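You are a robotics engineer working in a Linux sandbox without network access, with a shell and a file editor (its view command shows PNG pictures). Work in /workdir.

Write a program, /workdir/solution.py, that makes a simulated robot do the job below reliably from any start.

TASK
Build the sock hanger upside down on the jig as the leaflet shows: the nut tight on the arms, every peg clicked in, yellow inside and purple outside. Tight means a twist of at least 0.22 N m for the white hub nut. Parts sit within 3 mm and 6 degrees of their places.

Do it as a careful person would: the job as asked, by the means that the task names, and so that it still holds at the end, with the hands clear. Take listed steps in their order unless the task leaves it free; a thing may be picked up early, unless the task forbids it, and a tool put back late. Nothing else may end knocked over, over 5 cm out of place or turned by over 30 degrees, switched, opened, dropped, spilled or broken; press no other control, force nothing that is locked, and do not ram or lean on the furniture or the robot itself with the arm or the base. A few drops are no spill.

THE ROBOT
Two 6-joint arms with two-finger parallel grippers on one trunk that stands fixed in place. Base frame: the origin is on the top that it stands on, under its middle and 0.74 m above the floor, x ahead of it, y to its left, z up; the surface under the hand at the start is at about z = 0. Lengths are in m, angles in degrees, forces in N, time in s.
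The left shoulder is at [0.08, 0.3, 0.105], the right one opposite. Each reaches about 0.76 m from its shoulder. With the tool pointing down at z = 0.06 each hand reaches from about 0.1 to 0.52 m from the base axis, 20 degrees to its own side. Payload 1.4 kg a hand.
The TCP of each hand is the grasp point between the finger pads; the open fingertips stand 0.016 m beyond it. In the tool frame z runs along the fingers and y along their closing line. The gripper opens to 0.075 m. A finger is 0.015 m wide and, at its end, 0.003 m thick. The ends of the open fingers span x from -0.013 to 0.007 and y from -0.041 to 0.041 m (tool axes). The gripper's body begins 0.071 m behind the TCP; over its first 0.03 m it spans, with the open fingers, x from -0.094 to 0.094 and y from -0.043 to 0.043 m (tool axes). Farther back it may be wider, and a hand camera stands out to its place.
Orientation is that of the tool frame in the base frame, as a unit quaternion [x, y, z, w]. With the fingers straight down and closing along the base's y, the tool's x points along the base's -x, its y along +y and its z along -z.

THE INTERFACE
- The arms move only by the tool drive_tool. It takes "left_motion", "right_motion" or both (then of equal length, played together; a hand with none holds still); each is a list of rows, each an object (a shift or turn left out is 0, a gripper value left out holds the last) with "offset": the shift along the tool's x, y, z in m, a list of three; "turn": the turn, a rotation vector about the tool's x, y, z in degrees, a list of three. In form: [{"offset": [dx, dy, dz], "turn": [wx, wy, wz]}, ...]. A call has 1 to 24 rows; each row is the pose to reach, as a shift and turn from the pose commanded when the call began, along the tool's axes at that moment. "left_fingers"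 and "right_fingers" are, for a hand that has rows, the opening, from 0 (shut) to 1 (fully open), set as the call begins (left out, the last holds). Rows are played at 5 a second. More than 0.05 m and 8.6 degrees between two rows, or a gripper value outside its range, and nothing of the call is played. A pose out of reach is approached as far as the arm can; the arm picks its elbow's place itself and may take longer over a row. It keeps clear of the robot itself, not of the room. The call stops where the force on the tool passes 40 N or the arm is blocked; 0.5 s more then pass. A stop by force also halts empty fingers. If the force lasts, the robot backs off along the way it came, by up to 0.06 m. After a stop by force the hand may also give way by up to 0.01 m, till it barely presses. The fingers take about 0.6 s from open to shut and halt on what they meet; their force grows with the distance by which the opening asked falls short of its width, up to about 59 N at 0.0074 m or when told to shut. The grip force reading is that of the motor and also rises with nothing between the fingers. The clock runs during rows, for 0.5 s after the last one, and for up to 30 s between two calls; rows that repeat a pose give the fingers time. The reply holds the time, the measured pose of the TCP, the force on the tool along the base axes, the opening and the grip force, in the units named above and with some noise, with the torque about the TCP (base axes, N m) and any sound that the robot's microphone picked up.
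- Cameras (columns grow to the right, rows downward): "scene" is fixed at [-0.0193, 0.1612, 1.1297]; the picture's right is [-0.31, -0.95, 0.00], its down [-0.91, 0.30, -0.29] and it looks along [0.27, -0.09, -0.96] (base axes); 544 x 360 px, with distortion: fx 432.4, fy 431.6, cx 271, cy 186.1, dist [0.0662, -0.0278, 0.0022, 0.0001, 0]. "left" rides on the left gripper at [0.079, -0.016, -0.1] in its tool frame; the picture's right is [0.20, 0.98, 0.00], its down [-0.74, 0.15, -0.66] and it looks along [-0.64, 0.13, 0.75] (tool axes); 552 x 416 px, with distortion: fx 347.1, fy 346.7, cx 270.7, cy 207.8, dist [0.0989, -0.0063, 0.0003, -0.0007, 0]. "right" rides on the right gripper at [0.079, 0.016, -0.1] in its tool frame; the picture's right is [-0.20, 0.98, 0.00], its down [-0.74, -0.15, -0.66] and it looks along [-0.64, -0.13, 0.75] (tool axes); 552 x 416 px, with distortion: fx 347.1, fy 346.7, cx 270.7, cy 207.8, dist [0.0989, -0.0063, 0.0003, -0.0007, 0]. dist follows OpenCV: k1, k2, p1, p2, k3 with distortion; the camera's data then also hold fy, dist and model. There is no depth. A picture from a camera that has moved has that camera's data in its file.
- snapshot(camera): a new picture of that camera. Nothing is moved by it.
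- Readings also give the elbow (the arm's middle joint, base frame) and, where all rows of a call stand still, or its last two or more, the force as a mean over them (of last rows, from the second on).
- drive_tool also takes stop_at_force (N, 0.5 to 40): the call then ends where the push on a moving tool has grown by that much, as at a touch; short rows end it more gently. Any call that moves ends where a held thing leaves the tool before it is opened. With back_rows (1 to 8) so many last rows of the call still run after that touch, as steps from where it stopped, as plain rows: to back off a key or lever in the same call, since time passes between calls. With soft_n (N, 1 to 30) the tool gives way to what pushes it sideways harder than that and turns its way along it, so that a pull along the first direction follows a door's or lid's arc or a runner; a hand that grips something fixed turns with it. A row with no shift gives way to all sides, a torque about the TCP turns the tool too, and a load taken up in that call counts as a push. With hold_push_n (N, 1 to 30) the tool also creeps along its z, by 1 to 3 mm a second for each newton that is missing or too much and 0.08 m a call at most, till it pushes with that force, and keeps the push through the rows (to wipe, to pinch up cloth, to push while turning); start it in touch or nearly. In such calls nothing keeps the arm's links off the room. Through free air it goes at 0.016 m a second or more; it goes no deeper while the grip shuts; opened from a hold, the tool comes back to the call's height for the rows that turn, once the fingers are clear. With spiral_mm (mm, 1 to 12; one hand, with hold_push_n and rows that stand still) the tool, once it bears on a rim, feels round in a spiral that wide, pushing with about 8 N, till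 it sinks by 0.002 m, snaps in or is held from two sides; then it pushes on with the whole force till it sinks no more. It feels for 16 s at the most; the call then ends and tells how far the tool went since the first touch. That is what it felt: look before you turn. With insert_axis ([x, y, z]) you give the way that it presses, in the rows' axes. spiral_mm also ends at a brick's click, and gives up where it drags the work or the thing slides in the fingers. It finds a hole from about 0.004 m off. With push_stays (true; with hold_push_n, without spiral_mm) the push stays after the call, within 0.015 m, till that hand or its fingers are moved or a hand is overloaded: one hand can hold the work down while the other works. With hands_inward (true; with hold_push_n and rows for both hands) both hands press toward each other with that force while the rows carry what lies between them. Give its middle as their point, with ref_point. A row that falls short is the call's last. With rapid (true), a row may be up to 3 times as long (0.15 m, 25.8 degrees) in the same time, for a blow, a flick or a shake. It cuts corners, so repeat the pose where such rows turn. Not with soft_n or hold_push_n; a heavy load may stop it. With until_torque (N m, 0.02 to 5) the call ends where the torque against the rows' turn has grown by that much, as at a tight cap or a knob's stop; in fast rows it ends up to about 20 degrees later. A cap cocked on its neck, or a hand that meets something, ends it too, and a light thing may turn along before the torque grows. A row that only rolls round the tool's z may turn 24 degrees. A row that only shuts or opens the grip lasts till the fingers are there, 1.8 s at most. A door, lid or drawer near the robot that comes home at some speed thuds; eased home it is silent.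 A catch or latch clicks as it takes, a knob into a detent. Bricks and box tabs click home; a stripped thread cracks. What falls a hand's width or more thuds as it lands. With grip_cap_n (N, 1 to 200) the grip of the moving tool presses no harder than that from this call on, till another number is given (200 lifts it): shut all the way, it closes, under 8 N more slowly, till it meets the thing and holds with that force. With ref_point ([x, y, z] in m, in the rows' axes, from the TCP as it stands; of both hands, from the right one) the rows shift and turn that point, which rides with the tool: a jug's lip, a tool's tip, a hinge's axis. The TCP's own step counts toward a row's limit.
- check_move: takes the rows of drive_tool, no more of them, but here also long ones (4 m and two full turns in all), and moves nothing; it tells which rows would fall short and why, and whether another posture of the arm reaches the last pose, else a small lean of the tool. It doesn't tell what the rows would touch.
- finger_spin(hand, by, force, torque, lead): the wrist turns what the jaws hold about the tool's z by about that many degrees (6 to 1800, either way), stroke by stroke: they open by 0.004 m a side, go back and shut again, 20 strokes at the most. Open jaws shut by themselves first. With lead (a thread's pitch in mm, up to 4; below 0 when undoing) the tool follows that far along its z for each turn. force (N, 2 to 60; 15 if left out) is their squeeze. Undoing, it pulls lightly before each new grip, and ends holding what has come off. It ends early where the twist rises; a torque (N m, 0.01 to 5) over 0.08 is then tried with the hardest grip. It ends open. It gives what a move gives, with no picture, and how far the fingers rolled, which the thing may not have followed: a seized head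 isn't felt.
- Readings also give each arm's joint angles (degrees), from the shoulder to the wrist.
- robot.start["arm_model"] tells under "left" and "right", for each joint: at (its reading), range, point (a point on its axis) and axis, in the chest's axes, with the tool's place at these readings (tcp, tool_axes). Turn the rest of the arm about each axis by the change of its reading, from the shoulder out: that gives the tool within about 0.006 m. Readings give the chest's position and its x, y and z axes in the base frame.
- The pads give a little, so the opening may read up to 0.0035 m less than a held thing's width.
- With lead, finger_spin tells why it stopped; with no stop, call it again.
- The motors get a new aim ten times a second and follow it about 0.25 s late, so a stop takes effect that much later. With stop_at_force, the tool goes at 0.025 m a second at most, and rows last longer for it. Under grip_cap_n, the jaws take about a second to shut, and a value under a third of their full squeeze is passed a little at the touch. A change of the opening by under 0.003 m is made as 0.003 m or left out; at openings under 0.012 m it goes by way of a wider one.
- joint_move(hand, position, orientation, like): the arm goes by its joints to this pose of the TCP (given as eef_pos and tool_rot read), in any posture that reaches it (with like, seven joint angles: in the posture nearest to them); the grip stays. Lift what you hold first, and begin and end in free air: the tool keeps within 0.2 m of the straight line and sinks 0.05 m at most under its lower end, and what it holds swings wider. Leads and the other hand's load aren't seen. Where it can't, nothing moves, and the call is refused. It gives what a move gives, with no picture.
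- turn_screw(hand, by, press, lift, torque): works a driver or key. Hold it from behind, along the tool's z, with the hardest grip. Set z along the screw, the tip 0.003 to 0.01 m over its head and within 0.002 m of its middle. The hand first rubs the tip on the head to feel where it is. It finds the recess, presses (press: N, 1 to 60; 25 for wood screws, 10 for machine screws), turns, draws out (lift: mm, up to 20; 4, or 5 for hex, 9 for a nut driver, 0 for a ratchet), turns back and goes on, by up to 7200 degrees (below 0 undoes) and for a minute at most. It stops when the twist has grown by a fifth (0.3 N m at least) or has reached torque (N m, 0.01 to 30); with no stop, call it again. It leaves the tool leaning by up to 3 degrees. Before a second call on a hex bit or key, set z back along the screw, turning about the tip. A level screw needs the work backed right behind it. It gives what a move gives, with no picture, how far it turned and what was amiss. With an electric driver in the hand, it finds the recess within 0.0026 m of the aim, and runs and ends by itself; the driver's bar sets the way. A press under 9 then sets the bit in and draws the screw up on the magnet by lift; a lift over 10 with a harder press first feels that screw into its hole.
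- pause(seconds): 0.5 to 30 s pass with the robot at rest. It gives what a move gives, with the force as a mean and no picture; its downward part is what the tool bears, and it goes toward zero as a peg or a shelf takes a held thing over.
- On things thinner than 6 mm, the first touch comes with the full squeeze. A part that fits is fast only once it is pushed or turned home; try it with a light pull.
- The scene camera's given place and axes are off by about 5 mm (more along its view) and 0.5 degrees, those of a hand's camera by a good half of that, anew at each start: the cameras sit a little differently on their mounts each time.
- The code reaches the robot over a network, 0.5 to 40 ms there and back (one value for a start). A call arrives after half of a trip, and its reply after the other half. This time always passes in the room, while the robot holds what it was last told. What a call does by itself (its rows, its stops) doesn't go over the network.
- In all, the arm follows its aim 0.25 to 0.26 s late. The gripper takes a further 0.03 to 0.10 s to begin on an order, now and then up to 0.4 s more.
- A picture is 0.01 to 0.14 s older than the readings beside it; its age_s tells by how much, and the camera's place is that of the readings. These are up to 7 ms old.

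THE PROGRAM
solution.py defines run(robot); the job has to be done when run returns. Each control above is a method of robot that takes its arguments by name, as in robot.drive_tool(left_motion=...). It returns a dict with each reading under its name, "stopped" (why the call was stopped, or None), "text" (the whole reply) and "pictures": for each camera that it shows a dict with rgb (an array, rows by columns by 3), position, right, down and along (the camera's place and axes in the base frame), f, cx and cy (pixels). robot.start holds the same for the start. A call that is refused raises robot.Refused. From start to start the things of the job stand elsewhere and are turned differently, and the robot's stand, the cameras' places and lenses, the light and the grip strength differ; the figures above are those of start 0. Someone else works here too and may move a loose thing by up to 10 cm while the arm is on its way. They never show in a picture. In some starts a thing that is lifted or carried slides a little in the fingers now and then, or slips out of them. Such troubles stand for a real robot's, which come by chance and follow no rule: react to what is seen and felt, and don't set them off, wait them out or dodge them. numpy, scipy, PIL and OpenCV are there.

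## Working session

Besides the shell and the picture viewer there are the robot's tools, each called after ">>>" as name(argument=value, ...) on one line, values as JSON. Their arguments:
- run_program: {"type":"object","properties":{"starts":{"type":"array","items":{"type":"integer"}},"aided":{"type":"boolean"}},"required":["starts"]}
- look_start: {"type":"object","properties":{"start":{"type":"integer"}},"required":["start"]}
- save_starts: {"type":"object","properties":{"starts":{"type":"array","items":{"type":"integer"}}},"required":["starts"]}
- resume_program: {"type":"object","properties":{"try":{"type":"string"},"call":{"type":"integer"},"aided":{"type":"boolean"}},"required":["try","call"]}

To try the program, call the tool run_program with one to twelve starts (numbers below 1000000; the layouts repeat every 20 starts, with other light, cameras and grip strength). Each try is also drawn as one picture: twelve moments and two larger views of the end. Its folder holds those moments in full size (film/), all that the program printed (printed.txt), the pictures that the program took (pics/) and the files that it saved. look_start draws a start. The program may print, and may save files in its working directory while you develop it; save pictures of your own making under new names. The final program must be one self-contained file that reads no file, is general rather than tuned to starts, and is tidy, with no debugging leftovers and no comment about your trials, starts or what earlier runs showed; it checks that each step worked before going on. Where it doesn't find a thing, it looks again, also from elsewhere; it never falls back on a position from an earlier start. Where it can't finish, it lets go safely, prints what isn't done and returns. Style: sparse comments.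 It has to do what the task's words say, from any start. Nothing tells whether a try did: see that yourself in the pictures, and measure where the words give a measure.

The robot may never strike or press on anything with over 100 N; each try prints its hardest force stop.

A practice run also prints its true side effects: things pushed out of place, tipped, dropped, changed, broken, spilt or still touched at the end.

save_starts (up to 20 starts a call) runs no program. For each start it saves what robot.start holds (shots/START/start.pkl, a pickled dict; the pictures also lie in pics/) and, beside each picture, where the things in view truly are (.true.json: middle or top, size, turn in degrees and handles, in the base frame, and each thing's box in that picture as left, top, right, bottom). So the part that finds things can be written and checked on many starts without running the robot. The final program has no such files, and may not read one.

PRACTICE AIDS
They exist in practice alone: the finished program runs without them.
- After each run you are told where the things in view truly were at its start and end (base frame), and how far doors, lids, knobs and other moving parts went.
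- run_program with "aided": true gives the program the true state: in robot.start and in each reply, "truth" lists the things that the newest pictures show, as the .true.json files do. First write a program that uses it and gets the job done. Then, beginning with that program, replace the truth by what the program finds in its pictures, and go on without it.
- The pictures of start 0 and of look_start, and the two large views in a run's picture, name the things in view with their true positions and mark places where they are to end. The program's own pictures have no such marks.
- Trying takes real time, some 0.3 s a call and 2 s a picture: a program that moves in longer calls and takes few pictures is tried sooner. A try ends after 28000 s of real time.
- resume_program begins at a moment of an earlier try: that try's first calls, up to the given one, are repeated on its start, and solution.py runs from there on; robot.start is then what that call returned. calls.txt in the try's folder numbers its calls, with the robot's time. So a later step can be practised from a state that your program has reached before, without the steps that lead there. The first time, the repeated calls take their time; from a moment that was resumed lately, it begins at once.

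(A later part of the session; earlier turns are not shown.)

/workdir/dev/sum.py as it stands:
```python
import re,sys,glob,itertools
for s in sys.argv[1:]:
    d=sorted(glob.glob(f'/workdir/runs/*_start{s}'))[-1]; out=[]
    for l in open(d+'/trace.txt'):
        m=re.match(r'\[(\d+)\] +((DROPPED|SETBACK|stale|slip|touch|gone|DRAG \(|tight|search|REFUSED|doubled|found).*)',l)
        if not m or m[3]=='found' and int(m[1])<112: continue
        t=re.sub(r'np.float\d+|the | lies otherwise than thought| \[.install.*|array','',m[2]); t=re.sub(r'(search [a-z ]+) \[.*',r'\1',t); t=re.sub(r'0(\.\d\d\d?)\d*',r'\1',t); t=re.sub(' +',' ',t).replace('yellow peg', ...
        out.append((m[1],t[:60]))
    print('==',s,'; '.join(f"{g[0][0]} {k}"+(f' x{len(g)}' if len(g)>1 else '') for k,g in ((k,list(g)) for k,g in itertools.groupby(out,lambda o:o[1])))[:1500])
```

>>> run_program(starts=[140,146,149,145,143,159], aided=true)

```text
start 140: the program ran to its end; ended at 1974 s after 1271 calls; force stops 0; side effects: none; picture: runs/041_start140/film.png
truly, at the start (base frame, m): hanger hub middle [0.376, -0.387, 0.029], turned 163.0 degrees; hanger arm middle [0.1, 0.109, 0.008], turned 26.0 degrees; hanger arm middle [0.329, 0.235, 0.008], turned 178.0 degrees; hanger arm middle [0.3, 0.304, 0.008], turned -22.0 degrees; hanger arm middle [0.316, 0.483, 0.008], turned 88.0 degrees; hanger arm middle [0.494, 0.342, 0.008], turned -86.0 degrees; hanger arm middle [0.172, 0.302, 0.008], turned 54.0 degrees; white hub nut middle [0.504, 0.048, 0.011], turned 153.0 degrees; yellow hanger peg middle [0.227, -0.19, 0.037], turned -90.0 degrees; yellow hanger peg middle [0.275, -0.24, 0.037], turned -90.0 degrees; yellow hanger peg middle [0.227, -0.29,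 0.037], turned -90.0 degrees; yellow hanger peg middle [0.275, -0.34, 0.037], turned -90.0 degrees; yellow hanger peg middle [0.323, -0.24, 0.037], turned -90.0 degrees; yellow hanger peg middle [0.323, -0.29, 0.037], turned -90.0 degrees; purple hanger peg middle [0.227, -0.24, 0.037], turned -90.0 degrees; purple hanger peg middle [0.227, -0.34, 0.037], turned -90.0 degrees
truly, at the end (base frame, m): hanger hub middle [0.34, 0.05, 0.062], turned -90.0 degrees; hanger arm middle [0.339, 0.126, 0.078], turned 91.0 degrees; hanger arm middle [0.273, 0.088, 0.078], turned 151.0 degrees; hanger arm middle [0.339, -0.027, 0.078], turned -90.0 degrees; hanger arm middle [0.406, 0.012, 0.078], turned -29.0 degrees; hanger arm middle [0.273, 0.011, 0.078], turned -150.0 degrees; hanger arm middle [0.406, 0.087, 0.078], turned 29.0 degrees; white hub nut middle [0.34, 0.05, 0.096], turned 104.0 degrees; yellow hanger peg middle [0.339, 0.129, 0.106], turned -90.0 degrees; yellow hanger peg middle [0.27, 0.01, 0.106], turned -149.0 degrees; yellow hanger peg middle [0.27, 0.089, 0.106], turned -29.0 degrees; yellow hanger peg middle [0.409, 0.01, 0.106], turned -29.0 degrees; yellow hanger peg middle [0.409, 0.089, 0.107], turned -150.0 degrees; yellow hanger peg middle [0.339, -0.03, 0.106], turned -90.0 degrees; purple hanger peg middle [0.449, 0.111, 0.106], turned 30.0 degrees; purple hanger peg middle [0.23, 0.112, 0.106], turned -29.0 degrees
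The sock hanger is built, true to 1.4 mm.
cpu 100

start 146: the program ran to its end; ended at 670 s after 402 calls; force stops 0; side effects: none; picture: runs/041_start146/film.png
truly, at the start (base frame, m): hanger hub middle [0.184, -0.183, 0.041], turned 32.0 degrees; hanger arm middle [0.276, 0.284, 0.008], turned 27.0 degrees; hanger arm middle [0.624, 0.404, 0.008], turned -35.0 degrees; hanger arm middle [0.328, 0.415, 0.008], turned 124.0 degrees; hanger arm middle [0.534, 0.553, 0.008], turned 26.0 degrees; hanger arm middle [0.678, 0.3, 0.008], turned -154.0 degrees; hanger arm middle [0.773, 0.269, 0.008], turned -128.0 degrees; white hub nut middle [0.213, -0.233, 0.011], turned -131.0 degrees; yellow hanger peg middle [0.203, 0.094, 0.037], turned -135.0 degrees; yellow hanger peg middle [0.202, 0.025, 0.037], turned -135.0 degrees; yellow hanger peg middle [0.132, 0.023, 0.037], turned -135.0 degrees; yellow hanger peg middle [0.131, -0.046, 0.037], turned -135.0 degrees; yellow hanger peg middle [0.235, -0.009, 0.037], turned -135.0 degrees; yellow hanger peg middle [0.2, -0.045, 0.037], turned -135.0 degrees; purple hanger peg middle [0.168, 0.059, 0.037], turned -135.0 degrees; purple hanger peg middle [0.097, -0.012, 0.037], turned -135.0 degrees
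truly, at the end (base frame, m): hanger hub middle [0.452, 0.184, 0.062], turned 45.0 degrees; hanger arm middle [0.398, 0.131, 0.078], turned -135.0 degrees; hanger arm middle [0.526, 0.165, 0.078], turned -15.0 degrees; hanger arm middle [0.433, 0.259, 0.078], turned 105.0 degrees; hanger arm middle [0.507, 0.239, 0.078], turned 45.0 degrees; hanger arm middle [0.378, 0.205, 0.078], turned 165.0 degrees; hanger arm middle [0.824, 0.229, 0.008], turned -130.0 degrees; white hub nut middle [0.213, -0.233, 0.011], turned -131.0 degrees; yellow hanger peg middle [0.203, 0.094, 0.037], turned -135.0 degrees; yellow hanger peg middle [0.202, 0.025, 0.037], turned -135.0 degrees; yellow hanger peg middle [0.132, 0.023, 0.037], turned -135.0 degrees; yellow hanger peg middle [0.131, -0.046, 0.037], turned -135.0 degrees; yellow hanger peg middle [0.235, -0.009, 0.037], turned -135.0 degrees; yellow hanger peg middle [0.2, -0.045, 0.037], turned -135.0 degrees; purple hanger peg middle [0.168, 0.059, 0.037], turned -135.0 degrees; purple hanger peg middle [0.097, -0.012, 0.037], turned -135.0 degrees
Stopped: the arm can't be reached.
Not done: 1 x nut not mounted, 1 x arm not mounted, 6 x yellow peg not mounted, 6 x purple peg not mounted, 1 x nut not tight.
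cpu 89

start 149: the program ran to its end; ended at 3562 s after 2214 calls; force stops 0; side effects: none; picture: runs/041_start149/film.png
truly, at the start (base frame, m): hanger hub middle [0.183, -0.238, 0.041], turned 47.0 degrees; hanger arm middle [0.533, 0.587, 0.008], turned 167.0 degrees; hanger arm middle [0.643, 0.494, 0.008], turned -110.0 degrees; hanger arm middle [0.622, 0.308, 0.008], turned 139.0 degrees; hanger arm middle [0.335, 0.501, 0.008], turned 108.0 degrees; hanger arm middle [0.725, 0.23, 0.008], turned -141.0 degrees; hanger arm middle [0.782, 0.352, 0.008], turned 55.0 degrees; white hub nut middle [0.086, -0.146, 0.011], turned -43.0 degrees; yellow hanger peg middle [0.203, 0.094, 0.037], turned -135.0 degrees; yellow hanger peg middle [0.202, 0.025, 0.037], turned -135.0 degrees; yellow hanger peg middle [0.132, 0.023, 0.037], turned -135.0 degrees; yellow hanger peg middle [0.131, -0.046, 0.037], turned -135.0 degrees; yellow hanger peg middle [0.235, -0.009, 0.037], turned -135.0 degrees; yellow hanger peg middle [0.2, -0.045, 0.037], turned -135.0 degrees; purple hanger peg middle [0.168, 0.059, 0.037], turned -135.0 degrees; purple hanger peg middle [0.097, -0.012, 0.037], turned -135.0 degrees
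truly, at the end (base frame, m): hanger hub middle [0.452, 0.184, 0.062], turned -135.0 degrees; hanger arm middle [0.397, 0.13, 0.078], turned -136.0 degrees; hanger arm middle [0.526, 0.164, 0.078], turned -15.0 degrees; hanger arm middle [0.378, 0.204, 0.078], turned 165.0 degrees; hanger arm middle [0.431, 0.258, 0.078], turned 106.0 degrees; hanger arm middle [0.471, 0.109, 0.078], turned -76.0 degrees; hanger arm middle [0.506, 0.238, 0.078], turned 45.0 degrees; white hub nut middle [0.452, 0.184, 0.096], turned -65.0 degrees; yellow hanger peg middle [0.395, 0.128, 0.106], turned -136.0 degrees; yellow hanger peg middle [0.43, 0.261, 0.106], turned -74.0 degrees; yellow hanger peg middle [0.374, 0.205, 0.106], turned -15.0 degrees; yellow hanger peg middle [0.529, 0.164, 0.106], turned 165.0 degrees; yellow hanger peg middle [0.472, 0.106, 0.106], turned -76.0 degrees; yellow hanger peg middle [0.508, 0.24, 0.106], turned -135.0 degrees; purple hanger peg middle [0.362, 0.096, 0.107], turned -137.0 degrees; purple hanger peg middle [0.33, 0.218, 0.106], turned 163.0 degrees
The sock hanger is built, true to 1.7 mm.
cpu 209

start 145: the program ran to its end; ended at 2124 s after 1370 calls; force stops 0; side effects: none; picture: runs/041_start145/film.png
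truly, at the start (base frame, m): hanger hub middle [0.395, -0.145, 0.056], turned -90.0 degrees; hanger arm middle [0.134, 0.287, 0.008], turned -96.0 degrees; hanger arm middle [0.105, 0.43, 0.008], turned 164.0 degrees; hanger arm middle [0.456, 0.228, 0.008], turned 80.0 degrees; hanger arm middle [0.492, 0.422, 0.008], turned -166.0 degrees; hanger arm middle [0.39, 0.458, 0.008], turned -94.0 degrees; white hub nut middle [0.439, -0.283, 0.011], turned 136.0 degrees; yellow hanger peg middle [0.177, -0.14, 0.037], turned -90.0 degrees; yellow hanger peg middle [0.225, -0.19, 0.037], turned -90.0 degrees; yellow hanger peg middle [0.177, -0.24, 0.037], turned -90.0 degrees; yellow hanger peg middle [0.225, -0.29, 0.037], turned -90.0 degrees; yellow hanger peg middle [0.273, -0.19, 0.037], turned -90.0 degrees; yellow hanger peg middle [0.273, -0.24, 0.037], turned -90.0 degrees; purple hanger peg middle [0.177, -0.19, 0.037], turned -90.0 degrees; purple hanger peg middle [0.177, -0.29, 0.037], turned -90.0 degrees; purple hanger peg middle [0.225, -0.14, 0.037], turned -90.0 degrees
truly, at the end (base frame, m): hanger hub middle [0.29, 0.1, 0.062], turned -90.0 degrees; hanger arm middle [0.357, 0.138, 0.078], turned 31.0 degrees; hanger arm middle [0.29, 0.024, 0.078], turned -90.0 degrees; hanger arm middle [0.357, 0.063, 0.078], turned -29.0 degrees; hanger arm middle [0.223, 0.062, 0.078], turned -150.0 degrees; hanger arm middle [0.224, 0.139, 0.078], turned 149.0 degrees; hanger arm middle [0.29, 0.177, 0.078], turned 90.0 degrees; white hub nut middle [0.29, 0.1, 0.096], turned -171.0 degrees; yellow hanger peg middle [0.29, 0.18, 0.106], turned -90.0 degrees; yellow hanger peg middle [0.36, 0.14, 0.106], turned 30.0 degrees; yellow hanger peg middle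 [0.29, 0.021, 0.106], turned -89.0 degrees; yellow hanger peg middle [0.22, 0.061, 0.107], turned -150.0 degrees; yellow hanger peg middle [0.221, 0.141, 0.106], turned -31.0 degrees; yellow hanger peg middle [0.359, 0.061, 0.106], turned -28.0 degrees; purple hanger peg middle [0.399, 0.163, 0.106], turned 29.0 degrees; purple hanger peg middle [0.399, 0.039, 0.106], turned -29.0 degrees
The sock hanger is built, true to 1.6 mm.
cpu 119

start 143: the program ran to its end; ended at 1837 s after 1185 calls; force stops 0; side effects: none; picture: runs/041_start143/film.png
truly, at the start (base frame, m): hanger hub middle [0.495, -0.095, 0.056], turned -90.0 degrees; hanger arm middle [0.602, 0.422, 0.008], turned 100.0 degrees; hanger arm middle [0.372, 0.479, 0.008], turned 73.0 degrees; hanger arm middle [0.28, 0.554, 0.008], turned -77.0 degrees; hanger arm middle [0.516, 0.435, 0.008], turned -131.0 degrees; hanger arm middle [0.47, 0.337, 0.008], turned -163.0 degrees; white hub nut middle [0.142, -0.176, 0.011], turned -77.0 degrees; yellow hanger peg middle [0.277, -0.09, 0.037], turned -90.0 degrees; yellow hanger peg middle [0.325, -0.14, 0.037], turned -90.0 degrees; yellow hanger peg middle [0.277, -0.19, 0.037], turned -90.0 degrees; yellow hanger peg middle [0.325, -0.24, 0.037], turned -90.0 degrees; yellow hanger peg middle [0.373, -0.14, 0.037], turned -90.0 degrees; yellow hanger peg middle [0.373, -0.19, 0.037], turned -90.0 degrees; purple hanger peg middle [0.277, -0.14, 0.037], turned -90.0 degrees; purple hanger peg middle [0.277, -0.24, 0.037], turned -90.0 degrees; purple hanger peg middle [0.325, -0.09, 0.037], turned -90.0 degrees
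truly, at the end (base frame, m): hanger hub middle [0.39, 0.15, 0.062], turned -90.0 degrees; hanger arm middle [0.457, 0.111, 0.078], turned -30.0 degrees; hanger arm middle [0.456, 0.189, 0.078], turned 31.0 degrees; hanger arm middle [0.39, 0.227, 0.078], turned 91.0 degrees; hanger arm middle [0.324, 0.189, 0.078], turned 150.0 degrees; hanger arm middle [0.391, 0.074, 0.078], turned -89.0 degrees; hanger arm middle [0.323, 0.112, 0.078], turned -150.0 degrees; white hub nut middle [0.39, 0.15, 0.096], turned -91.0 degrees; yellow hanger peg middle [0.39, 0.23, 0.106], turned -90.0 degrees; yellow hanger peg middle [0.459, 0.191, 0.106], turned 30.0 degrees; yellow hanger peg middle [0.459, 0.11, 0.106], turned -30.0 degrees; yellow hanger peg middle [0.391, 0.071, 0.106], turned -89.0 degrees; yellow hanger peg middle [0.321, 0.19, 0.106], turned -30.0 degrees; yellow hanger peg middle [0.32, 0.11, 0.107], turned -148.0 degrees; purple hanger peg middle [0.499, 0.214, 0.106], turned 30.0 degrees; purple hanger peg middle [0.281, 0.087, 0.106], turned -150.0 degrees
The sock hanger is built, true to 1.5 mm.
cpu 80

start 159: the program ran to its end; ended at 1966 s after 1237 calls; force stops 0; side effects: none; picture: runs/041_start159/film.png
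truly, at the start (base frame, m): hanger hub middle [0.532, -0.221, 0.055], turned -90.0 degrees; hanger arm middle [0.288, 0.412, 0.008], turned 112.0 degrees; hanger arm middle [0.454, 0.272, 0.008], turned -160.0 degrees; hanger arm middle [0.553, 0.116, 0.008], turned 104.0 degrees; hanger arm middle [0.57, 0.337, 0.008], turned 95.0 degrees; hanger arm middle [0.209, 0.267, 0.008], turned -33.0 degrees; white hub nut middle [0.666, -0.25, 0.011], turned -151.0 degrees; yellow hanger peg middle [0.277, -0.24, 0.037], turned -90.0 degrees; yellow hanger peg middle [0.325, -0.29, 0.037], turned -90.0 degrees; yellow hanger peg middle [0.277, -0.34, 0.037], turned -90.0 degrees; yellow hanger peg middle [0.325, -0.39, 0.037], turned -90.0 degrees; yellow hanger peg middle [0.373, -0.29, 0.037], turned -90.0 degrees; yellow hanger peg middle [0.373, -0.34, 0.037], turned -90.0 degrees; purple hanger peg middle [0.277, -0.29, 0.037], turned -90.0 degrees; purple hanger peg middle [0.277, -0.39, 0.037], turned -90.0 degrees; purple hanger peg middle [0.325, -0.24, 0.037], turned -90.0 degrees
truly, at the end (base frame, m): hanger hub middle [0.39, 0.0, 0.062], turned -90.0 degrees; hanger arm middle [0.322, -0.039, 0.078], turned -150.0 degrees; hanger arm middle [0.388, 0.076, 0.078], turned 91.0 degrees; hanger arm middle [0.455, 0.038, 0.078], turned 31.0 degrees; hanger arm middle [0.323, 0.038, 0.078], turned 151.0 degrees; hanger arm middle [0.389, -0.077, 0.078], turned -90.0 degrees; hanger arm middle [0.456, -0.039, 0.078], turned -30.0 degrees; white hub nut middle [0.39, 0.0, 0.096], turned -151.0 degrees; yellow hanger peg middle [0.32, -0.04, 0.106], turned -151.0 degrees; yellow hanger peg middle [0.459, -0.041, 0.106], turned -30.0 degrees; yellow hanger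 peg middle [0.389, -0.08, 0.106], turned -89.0 degrees; yellow hanger peg middle [0.458, 0.04, 0.106], turned 33.0 degrees; yellow hanger peg middle [0.388, 0.079, 0.106], turned -89.0 degrees; yellow hanger peg middle [0.32, 0.039, 0.106], turned -29.0 degrees; purple hanger peg middle [0.388, 0.125, 0.106], turned -90.0 degrees; purple hanger peg middle [0.28, -0.063, 0.106], turned 30.0 degrees
The sock hanger is built, true to 1.9 mm.
cpu 125
```

```bash
cd /workdir; ls; wc -l src/*.py
```

```text
dev
final_a.py
pics
runs
shots
solution.py
src
src_029
src_033
src_041
start0
v
worlds
   189 src/kin.py
   115 src/look.py
    90 src/models.py
   358 src/motion.py
   338 src/plan.py
   132 src/shape.py
   543 src/task.py
   198 src/vision.py
   738 src/world.py
  2701 total
```

```bash
cd /workdir; python3 dev/sum.py 146 149 | head -150
```

```text
== 146 147 stale hub; 150 found arm [.78 .27 .01]; 155 stale hub x2; 201 search arm; 205 found arm [.68 0.3 .01]; 239 ! arm NR; 243 gone arm 0.0; 243 found arm [.83 .23 .01]; 243 ! arm NR x5; 344 DRAG (([-.14, .14, 0. ]), (-.393)); 355 found arm [.55 .42 .01]; 387 ! arm NR x5
== 149 284 search arm; 290 found arm [.73 .23 .01]; 290 search arm; 293 found arm [.79 .35 .01]; 293 search arm; 296 found arm [.63 .31 .01]; 299 ! arm NR x2; 341 gone arm 0.0; 342 stale arm; 342 search arm x3; 358 found arm [ 0.3 -.24 .01]; 369 stale arm x2; 399 slip .473 .611 ((.004), .865); 468 ! arm does not go in x4; 736 slip .579 .684 ((.005), 1.3690771468668965); 761 slip .504 .649 ((.008), 2.101690501426766); 814 ! arm does not go in; 835 slip .492 .589 ((.008), 2.4332378528196053); 881 ! arm does not go in; 900 stale arm; 960 ! arm NR x2; 1049 DRAG (([-.14, .14, 0. ]), (3.3862558647134264)); 1059 search arm x3; 1074 found arm [.72 .24 .01];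 1074 DRAG (([-.14, .14, 0. ]), (4.167327029360356)); 1084 search arm; 1089 found arm [.64 .32 .01]; 1089 DRAG (([-.14, .14, 0. ]), (-3.5073290605571064)); 1099 search arm x2; 1106 found arm [.58 .38 .01]; 1135 search arm; 1141 found arm [ .35 -.27 .01]; 1198 DRAG (([-.17, 0.1 , 0. ]), (4.134010543046184)); 1209 search arm; 1213 found arm [.73 .38 .01]; 1213 DRAG (([-.14, .14, 0. ]), (-.353)); 1223 found arm [0.6 0.5 .01]; 1252 found arm [.56 .51 .01]; 1326 slip .651 .757 ((.002), 2.6199951340993475); 1534 tight .014
```

```bash
cd /workdir; cat src/plan.py
```

```text
# ---------------------------------------------------------------- planning

Grasp = namedtuple("Grasp", "tool width cost entry opening", defaults=(None, None))
Move = namedtuple("Move", "hand grasp seat cost stops")
Drag = namedtuple("Drag", "hand start shift cost")

PAD = np.array([-0.003, 0.0, 0.006])
GAPE, LET_GO, HOVER, NEARLY_SHUT = 0.014, 0.01, 0.012, 0.004
REGRASP_COST, CLICK_FORCE = 3.0, 25


class Seat(namedtuple("Seat", "holder local depth final steady", defaults=(False, True))):
    """A place for a part, in the axes of the thing that takes it, and how deep it goes in."""

    @property
    def pose(self):
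        return self.holder.pose @ self.local

    @property
    def clicks(self):
        return self.final and self.holder.kind is ARM


def pinches(point, closing, inward, leans, width, cost=0.0, floor=-100.0):
    """Grasps at a point (mm), leaning about the closing line, with the fingers above a floor."""
    for lean, flip in itertools.product(leans, (1, -1)):
        z = about(closing, lean) @ inward
        T = frame(z, flip * np.cross(closing, z), np.divide(point, 1000)) @ pose(None, -PAD)
        lowest = apply(T, FINGER_RINGS[:2].reshape(-1, 3) / 1000)[:, 2].min()
        yield Grasp(shifted(T, UP * max(floor / 1000 - lowest, 0)), width / 1000, cost)


def lying_pinches(rest, point, closing, leans, width, floor):
    """Grasps from above on a part that lies on its side."""
    point = 1000 * apply(rest, np.divide(point, 1000))
    for grasp in pinches(point, closing, -UP, leans, width, 1.0, floor):
        yield grasp._replace(tool=inv(rest) @ grasp.tool)


def hub_grasps():
    for yaw in range(0, 180, 15):
        yield from pinches((0, 0, 28), direction(yaw), -UP, range(-70, 71, 10), 15.5, floor=15)
    for yaw in range(30, 360, 60):
        out = direction(yaw)
        yield from pinches(35 * out + 5.5 * UP, UP, -out, range(-45, 46, 15), 11.1, 0.3)
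    for x in (-13, 0, 13):
        yield from pinches((x, 0, -13), direction(90), UP, range(-45, 46, 15), 12, 0.6)
    yield from pinches((14, 0, -42), direction(90), UP, range(-105, 106, 15), 5.5, 1.2)


def arm_grasps():
    leans = range(-50, 51, 10)
    for x in (40, 56, 76, 100):
        for grasp in pinches((x, 0, 0), direction(90), -UP, leans, 14, ((x - 48) / 40) ** 2, 2.5):
            yield grasp._replace(cost=grasp.cost + 0.6 * (grasp.tool[0, 0] > 0))
    for x in (0, 106):
        yield from pinches((x, 0, 0), direction(90), -UP, leans, 14, 2.0, 2.5)
    for x, roll in itertools.product((5, 56, 100), (90, 180, 270)):
        z, width = (10, 10) if x < 22 and roll != 180 else (7.5, 14.5)
        yield from lying_pinches(ARM.resting(roll, 0), (x, 0, z), direction(90), leans, width, 6)


def nut_grasps():
    for yaw in range(0, 180, 15):
        yield from pinches((0, 0, 0), direction(yaw), -UP, range(-70, 71, 10), 34.4, floor=6.5)
        yield from pinches((0, 0, 0), direction(yaw + 7), -UP, range(-25, 26, 10), 34.4, 1.5, 12)
        yield from pinches((0, 0, 2), direction(yaw), UP, range(-90, 91, 15), 54, 1.0)


def end_on(tool):
    """Whether the camera looks along a peg that is held so, and can't see its tip."""
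    return tool[2, 0] > 0.2


def peg_grasps():
    grasps = [*pinches((0, 0, 36), direction(90), -UP, range(-60, 61, 10), 11.8, 0.2),
              *pinches((0, 0, 34), direction(0), -UP, range(-60, 61, 10), 15.5)]
    leans = (-44, -40, -34, -28, -15, 0, 15, 28, 34, 40, 44)
    for tilt, roll, width in ((90, 0, 15.5), (94, 90, 11.8), (90, 180, 15.5), (94, 270, 11.8)):
        grasps += lying_pinches(PEG.resting(tilt, roll), (0, 0, 33), direction(0), leans, width, 2)
    return [grasp._replace(cost=grasp.cost + 1.5 * end_on(grasp.tool)) for grasp in grasps]


@functools.lru_cache(maxsize=None)
def grasps_of(kind):
    def fits(grasp):
        jaws = hand_shape("left", math.ceil(grasp.width * 500 + 1) * 2)
        return jaws.clearance(apply(inv(grasp.tool), kind.shape.probes), 0.01) > 0

    make = {HUB: hub_grasps, ARM: arm_grasps, NUT: nut_grasps, PEG: peg_grasps}[kind]
    return [grasp._replace(entry=grasp.tool, opening=grasp.width + GAPE)
            for grasp in make() if fits(grasp)]


def awkwardness(hand, poses, depths, tools):
    """Cost of every grasp at every pose, infinite where the arm can't come, lift and leave."""
    tools = np.asarray(poses)[:, None] @ np.asarray(tools)
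    costs = np.full(tools.shape[:2], np.inf, np.float32)
    low = np.array([(0.099, 0, -0.084, 1), (-0.099, 0.047, -0.059, 1), (-0.099, -0.047, -0.059, 1)])
    likely = (tools[..., 2, 2] < -0.3) & ((tools[..., 2, :] @ low.T).min(-1) > 0.002)
    tools, lifted, backed = tools[likely], tools[likely], tools[likely]
    lifted[:, 2, 3] += np.asarray(depths)[np.nonzero(likely)[0]] + HOVER
    backed[:, :3, 3] -= STANDOFF * tools[:, :3, 2]
    q, room = hand.solve(np.array([tools, lifted, backed]))
    room, lean = room.min(0), np.degrees(np.arccos(-tools[:, 2, 2].clip(-1, 1)))
    strain = (lean / 35) ** 2 + ((q[0, :, 4] - 90) / 45) ** 2 + (q[0, :, 5] / 200) ** 2
    costs[likely] = np.where(room > 4, strain + 6 / room.clip(1), np.inf)
    return costs


class Planner:
    """Chooses hand, grasp and seat for a part, by way of rests on the table where needed."""

    def __init__(self, hands, part, shunned=()):
        self.part, self.world, self.shunned = part, hands[0].world, shunned
        self.held = part.parent in hands
        self.hands = [part.parent, part.parent.other] if self.held else hands
        self.grasps = grasps_of(part.kind)
        if self.held:
            tool, width = inv(part.local), part.parent.posture.opening
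            self.grasps = [Grasp(tool, width, 0.0, tool, width), *self.grasps]
        self.rooms = [Room(hand, [part]) for hand in self.hands]
        self.origin = Seat(part, np.eye(4), self.world.sunk(part), False)

    def workable(self, room, seat, grasp):
        tool, opening = seat.pose @ grasp.tool, grasp.width + LET_GO
        if seat is self.origin:
            tool, opening = seat.pose @ grasp.entry, grasp.opening
        lifted = shifted(tool, UP * (seat.depth + HOVER))
        poses = [tool, lifted, *(shifted(tool, -d * tool[:3, 2]) for d in (STANDOFF / 2, STANDOFF))]
        margin = -0.001 if self.held and grasp is self.grasps[0] else 0.0015
        if seat.clicks and not room.can_press(tool, seat.pose[:3, 3], CLICK_FORCE):
            return False
        return all(room.pose_clearance(T, opening, False) > margin for T in poses)

    def skewed(self, count=8000):
        """Grasps that come at the part askew, so that it turns into line as the fingers shut."""
        T, rng, shape = self.part.pose, self.world.rng, self.part.kind.shape
        plain = [grasp for grasp in self.grasps if (T @ grasp.tool)[2, 2] < -0.4]
        plain = [plain[k] for k in rng.integers(len(plain), size=count)]
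        skews = rng.uniform(-1, 1, (count, 7)) * rng.uniform(0.1, 1, (count, 1)) ** 0.5
        grasps = []
        for grasp, (yaw, sway, lean, x, y, z, gape) in zip(plain, skews):
            tool = grasp.tool @ spun(np.eye(4), (0, 1, 0), 6 * lean, PAD)
            entry, pivot = T @ tool, apply(T @ tool, (0, 0, 0.01))
            entry = spun(entry, np.cross(entry[:3, 1], UP), 25 * sway, pivot)
            entry = spun(entry, UP, 50 * yaw, pivot)
            out = pose(None, (0.004 * x, 0, -0.005 * abs(z)))
            cost = grasp.cost / 2 + 2 + 2 * (yaw ** 2 + 2 * sway ** 2 + z ** 2)
            grasps.append(Grasp(tool @ out, grasp.width, cost,
                                inv(T) @ entry @ out @ flat(0, 0.008 * y, 0, 0),
                                min(grasp.opening + 0.03 * abs(yaw) + 0.006 * gape, WIDE_OPEN)))
        found = []
        for hand, room in zip(self.hands, self.rooms):
            costs = awkwardness(hand, [T], [self.origin.depth], [g.entry for g in grasps])[0]
            costs += [grasp.cost for grasp in grasps]
            costs[~room.sift(T @ [g.entry for g in grasps], GAPE)] = np.inf
            usable = (grasps[k] for k in np.argsort(costs)[:min(np.isfinite(costs).sum(), 1500)]
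                      if hand.shape(grasps[k].opening - 0.002).clearance(
                          apply(inv(grasps[k].entry), shape.probes), 0.01) > 0.002
                      and self.workable(room, self.origin, grasps[k]))
            found += itertools.islice(usable, 25)
        return found

    def plan(self, seats):
        """The next move on the cheapest way to one of the final seats, or None."""
        seats = [self.origin, *seats]
        final = np.array([seat.final for seat in seats])
        poses, depths = [seat.pose for seat in seats], [seat.depth for seat in seats]
        tools, _, _, entries, _ = zip(*self.grasps)
        costs = np.array([np.vstack([awkwardness(hand, poses[:1], depths, entries),
                                     awkwardness(hand, poses[1:], depths[1:], tools)])
                          for hand in self.hands])
        costs[:, final] *= 1.5
        costs[:, [seat.clicks for seat in seats]] += [15 * end_on(tool) for tool in tools]
        effort = np.array([[grasp.cost + 2 * sum(
            hand is other and gap(grasp.entry, bad.entry)[1] < 12 for other, bad in self.shunned)
            for grasp in self.grasps] for hand in self.hands], np.float32)[:, None]
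        checked, anew = set(), effort.copy()
        if self.held:
            costs[:, 0], checked = np.inf, {(0, 0, 0)}
            costs[0, 0, 0], anew[..., 0] = 0, np.inf
        for _ in range(400):
            left = np.where(final, 0, np.inf).astype(np.float32)
            for _ in range(3):
                onward = (costs + left[:, None]).min(1, keepdims=True) + anew
                left = np.minimum(left, (costs + onward).min((0, 2)) + REGRASP_COST)
                left[0] = np.inf
            totals = costs[:, :1] + effort + costs + left[:, None]
            h, s, g = np.unravel_index(totals.argmin(), totals.shape)
            if np.isinf(totals[h, s, g]):
                return None
            move = self.hands[h], self.grasps[g], seats[s], totals[h, s, g]
            touches = [(h, 0, g), (h, s, g)]
            while not final[s] and len(touches) < 10:
                totals, here = costs[:, s:s + 1] + anew + costs + left[:, None], s
                h, s, g = np.unravel_index(totals.argmin(), totals.shape)
                touches += [(h, here, g), (h, s, g)]
            if all(self._holds(touch, seats, costs, checked) for touch in touches):
                return Move(*move, [seats[s] for _, s, _ in touches[2::2]])
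        return None

    def _holds(self, touch, seats, costs, checked):
        """Check a grasp for collisions; if it fails, weed out more of those at the same seat."""
        h, s, g = touch
        others = [k for k in np.argsort(costs[h, s]) if (h, s, k) not in checked]
        for k in [g, *others[:len(seats) // 100]]:
            if (h, s, k) not in checked and np.isfinite(costs[h, s, k]):
                checked.add((h, s, k))
                if not self.workable(self.rooms[h], seats[s], self.grasps[k]):
                    costs[h, s, k] = np.inf
            if np.isfinite(costs[touch]):
                return True
        return False

    def rests(self, attitudes=None):
        """Free places where the part can be put down to be taken anew."""
        world, kind, room = self.world, self.part.kind, self.rooms[0]
        yaws = range(0, 360, 30)
        seats = [Seat(world.tray, flat(*np.divide(hole, 1000), yaw), STEM / 1000)
                 for hole in world.free_holes() if kind is PEG and not attitudes for yaw in yaws]
        radius = kind.shape.radius + 0.02
        column = Shape([lathe([(1000 * radius, 3), (1000 * radius, 100)], n=10)], step=2)
        feet = [hand.foot for hand in self.hands]
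        tops = np.array([world.support(SPOTS + radius * direction(yaw)) for yaw in yaws])
        near = abs(np.linalg.norm(SPOTS[:, None] - feet, axis=2).min(1) - 0.36) < 0.19
        level = (SPOTS + np.outer(tops[0], UP))[near & (tops.std(0) < 1e-6) & world.on_table(SPOTS)]
        spots = []
        for spot in world.rng.permutation(level):
            if (all(np.linalg.norm(spot - other) > 0.07 for other in spots)
                    and room.clearance(column, pose(None, spot)) > 0):
                spots.append(spot)
        back = inv(world.jig.pose)
        return seats + [Seat(world.jig, back @ flat(*spot, yaw) @ rest, 0.0, steady=not attitudes)
                        for spot in spots for rest in attitudes or kind.steady
                        for yaw in (yaws[:1] if kind is NUT and rest[2, 2] > 0.9 else yaws)]

    def rest_at(self, seats):
        move = self.plan([seat._replace(final=True) for seat in seats])
        return move and move._replace(seat=move.seat._replace(final=False))

    def unload(self, stops=()):
        """A move that puts the held part down, if need be in a way that it can't stay in."""
        T = self.part.pose
        lowest = apply(T, self.part.kind.shape.corners)[:, 2].min()
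        T = shifted(T, -np.append(self.part.centre[:2], lowest))
        return self.rest_at([*stops, *self.rests()]) or self.rest_at(self.rests([T]))

    def roll_over(self):
        """A move that stands an overturned arm on an edge, from which it tips towards upright."""
        _, sideways, upright = self.part.pose[2, :3]
        if self.part.kind is not ARM or upright > 3 * abs(sideways):
            return None
        roll = 33 if upright > -0.3 else 123
        move = self.rest_at(self.rests([shifted(ARM.resting(tilt, 0), 0.006 * UP)
                                        for tilt in (roll, -roll)]))
        if move is None:
            return self.rest_at(self.rests())
        return move._replace(seat=move.seat._replace(local=shifted(move.seat.local, -0.006 * UP)))

    def best(self, goals, stops=()):
        move = self.plan(goals)
        if move is None or move.cost > REGRASP_COST + 5:
            seats = [*goals, *stops, *self.rests()]
            move = self.plan(seats) or move
            if not self.held and (move is None or len(self.shunned) > 1):
                self.grasps = self.grasps + self.skewed()
                move = self.plan(seats) or move
        return move

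    def presses(self, hand, count=8000):
        """Random tool poses with the shut fingertips on the part's top."""
        part, rng, shape = self.part, self.world.rng, self.part.kind.shape
        spots = []
        for x in np.arange(-0.05, 0.051, 0.01) * (part.kind is ARM):
            plumb = part.top + x * part.pose[:3, 0] - np.outer(np.arange(0, 0.05, 0.001), UP)
            spots.append(plumb[shape.distance(apply(inv(part.pose), plumb)).clip(0.0005).argmin()])
        yaw, tips = heading(part.centre - hand.foot), hand.shape(0).corners
        tools = np.array([
            pose(about(direction(yaw + 90), -lean) @ about(direction(yaw), sway))
            @ downward((0, 0, 0), yaw + roll)
            for lean, sway, roll in rng.uniform((-45, -45, -125), (70, 45, 125), (count, 3))])
        tips = apply_each(tools, tips[tips[:, 2] > 0])
        lowest = np.exp((tips[..., 2:].min(1, keepdims=True) - tips[..., 2:]) / 0.0005)
        tools[:, :3, 3] = rng.choice(spots, count) - (tips * lowest).sum(1) / lowest.sum(1)
        return tools

    def drags(self, hand, room):
        """The straight strokes along which a hand that presses on the part can draw it."""
        part, presses = self.part, self.presses(hand)
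        for rise in (0.0, 0.02):
            presses = presses[room.sift(flat(0, 0, rise, 0) @ presses, 0)]
        for yaw in range(0, 360, 15):
            starts, shifts = presses, [0.02 * UP, 0 * UP]
            for shift in np.outer(np.arange(0.015, 0.2, 0.015), direction(yaw)):
                starts = starts[room.sift(pose(None, shift) @ starts, 0)]
                shifts.append(shift)
                usable = (T for T in starts[np.argsort(starts[:, 2, 2])[:20]] if all(
                    room.pose_clearance(shifted(T, d), 0) > 0.003 for d in reversed(shifts)))
                blocked = room.clearance(part.kind.shape, shifted(part.pose, shift + 0.004 * UP))
                if blocked < 0 or (start := next(usable, None)) is None:
                    break
                reach = np.linalg.norm(part.centre + shift - hand.foot)
                if self.world.on_table(part.centre + shift):
                    yield Drag(hand, start, shift, 40 * abs(reach - 0.35) + 3 / (len(shifts) - 2))

    def drag(self, least_length):
        """A stroke that draws a part which can't be gripped to a handier place, or None."""
        options = []
        for hand, room in zip(self.hands, self.rooms):
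            for drag in self.drags(hand, room):
                seat = Seat(self.part, pose(None, drag.shift @ self.part.pose[:3, :3]), 0.0)
                costs = awkwardness(hand, [seat.pose], [0], [g.tool for g in self.grasps])[0]
                grips = sum(np.isfinite(costs[k]) and self.workable(room, seat, self.grasps[k])
                            for k in np.argsort(costs)[:12])
                if grips or np.linalg.norm(drag.shift) > least_length:
                    options.append(drag._replace(cost=drag.cost - 3 * math.sqrt(grips)))
        return min(options, key=lambda drag: drag.cost, default=None)


def next_pair(hands, parts, places):
    """Match parts to places, and return the match for the place that is hardest to reach."""
    world, grasps = hands[0].world, grasps_of(parts[0].kind)
    tools = [grasp.tool for grasp in grasps]
    picks = np.array([awkwardness(hand, [part.pose for part in parts],
                                  [world.sunk(part) for part in parts], tools) for hand in hands])
    picks += [grasp.cost for grasp in grasps]
    puts = np.array([[awkwardness(hand, [seat.pose for seat in place],
                                  [seat.depth for seat in place], tools).min(0)
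                      for place in places] for hand in hands])
    hardness = puts.min((0, 2)).clip(0, 20)
    apart = picks.min((0, 2)).clip(0, 20)[:, None] + hardness + REGRASP_COST
    costs = np.minimum((picks[:, :, None] + puts[:, None]).min((0, 3)), apart)
    costs += 0.01 * np.outer(picks.min((0, 2)).clip(0, 20), hardness)
    p, s = max(zip(*linear_sum_assignment(costs)), key=lambda pair: hardness[pair[1]])
    return parts[p], places[s]
```

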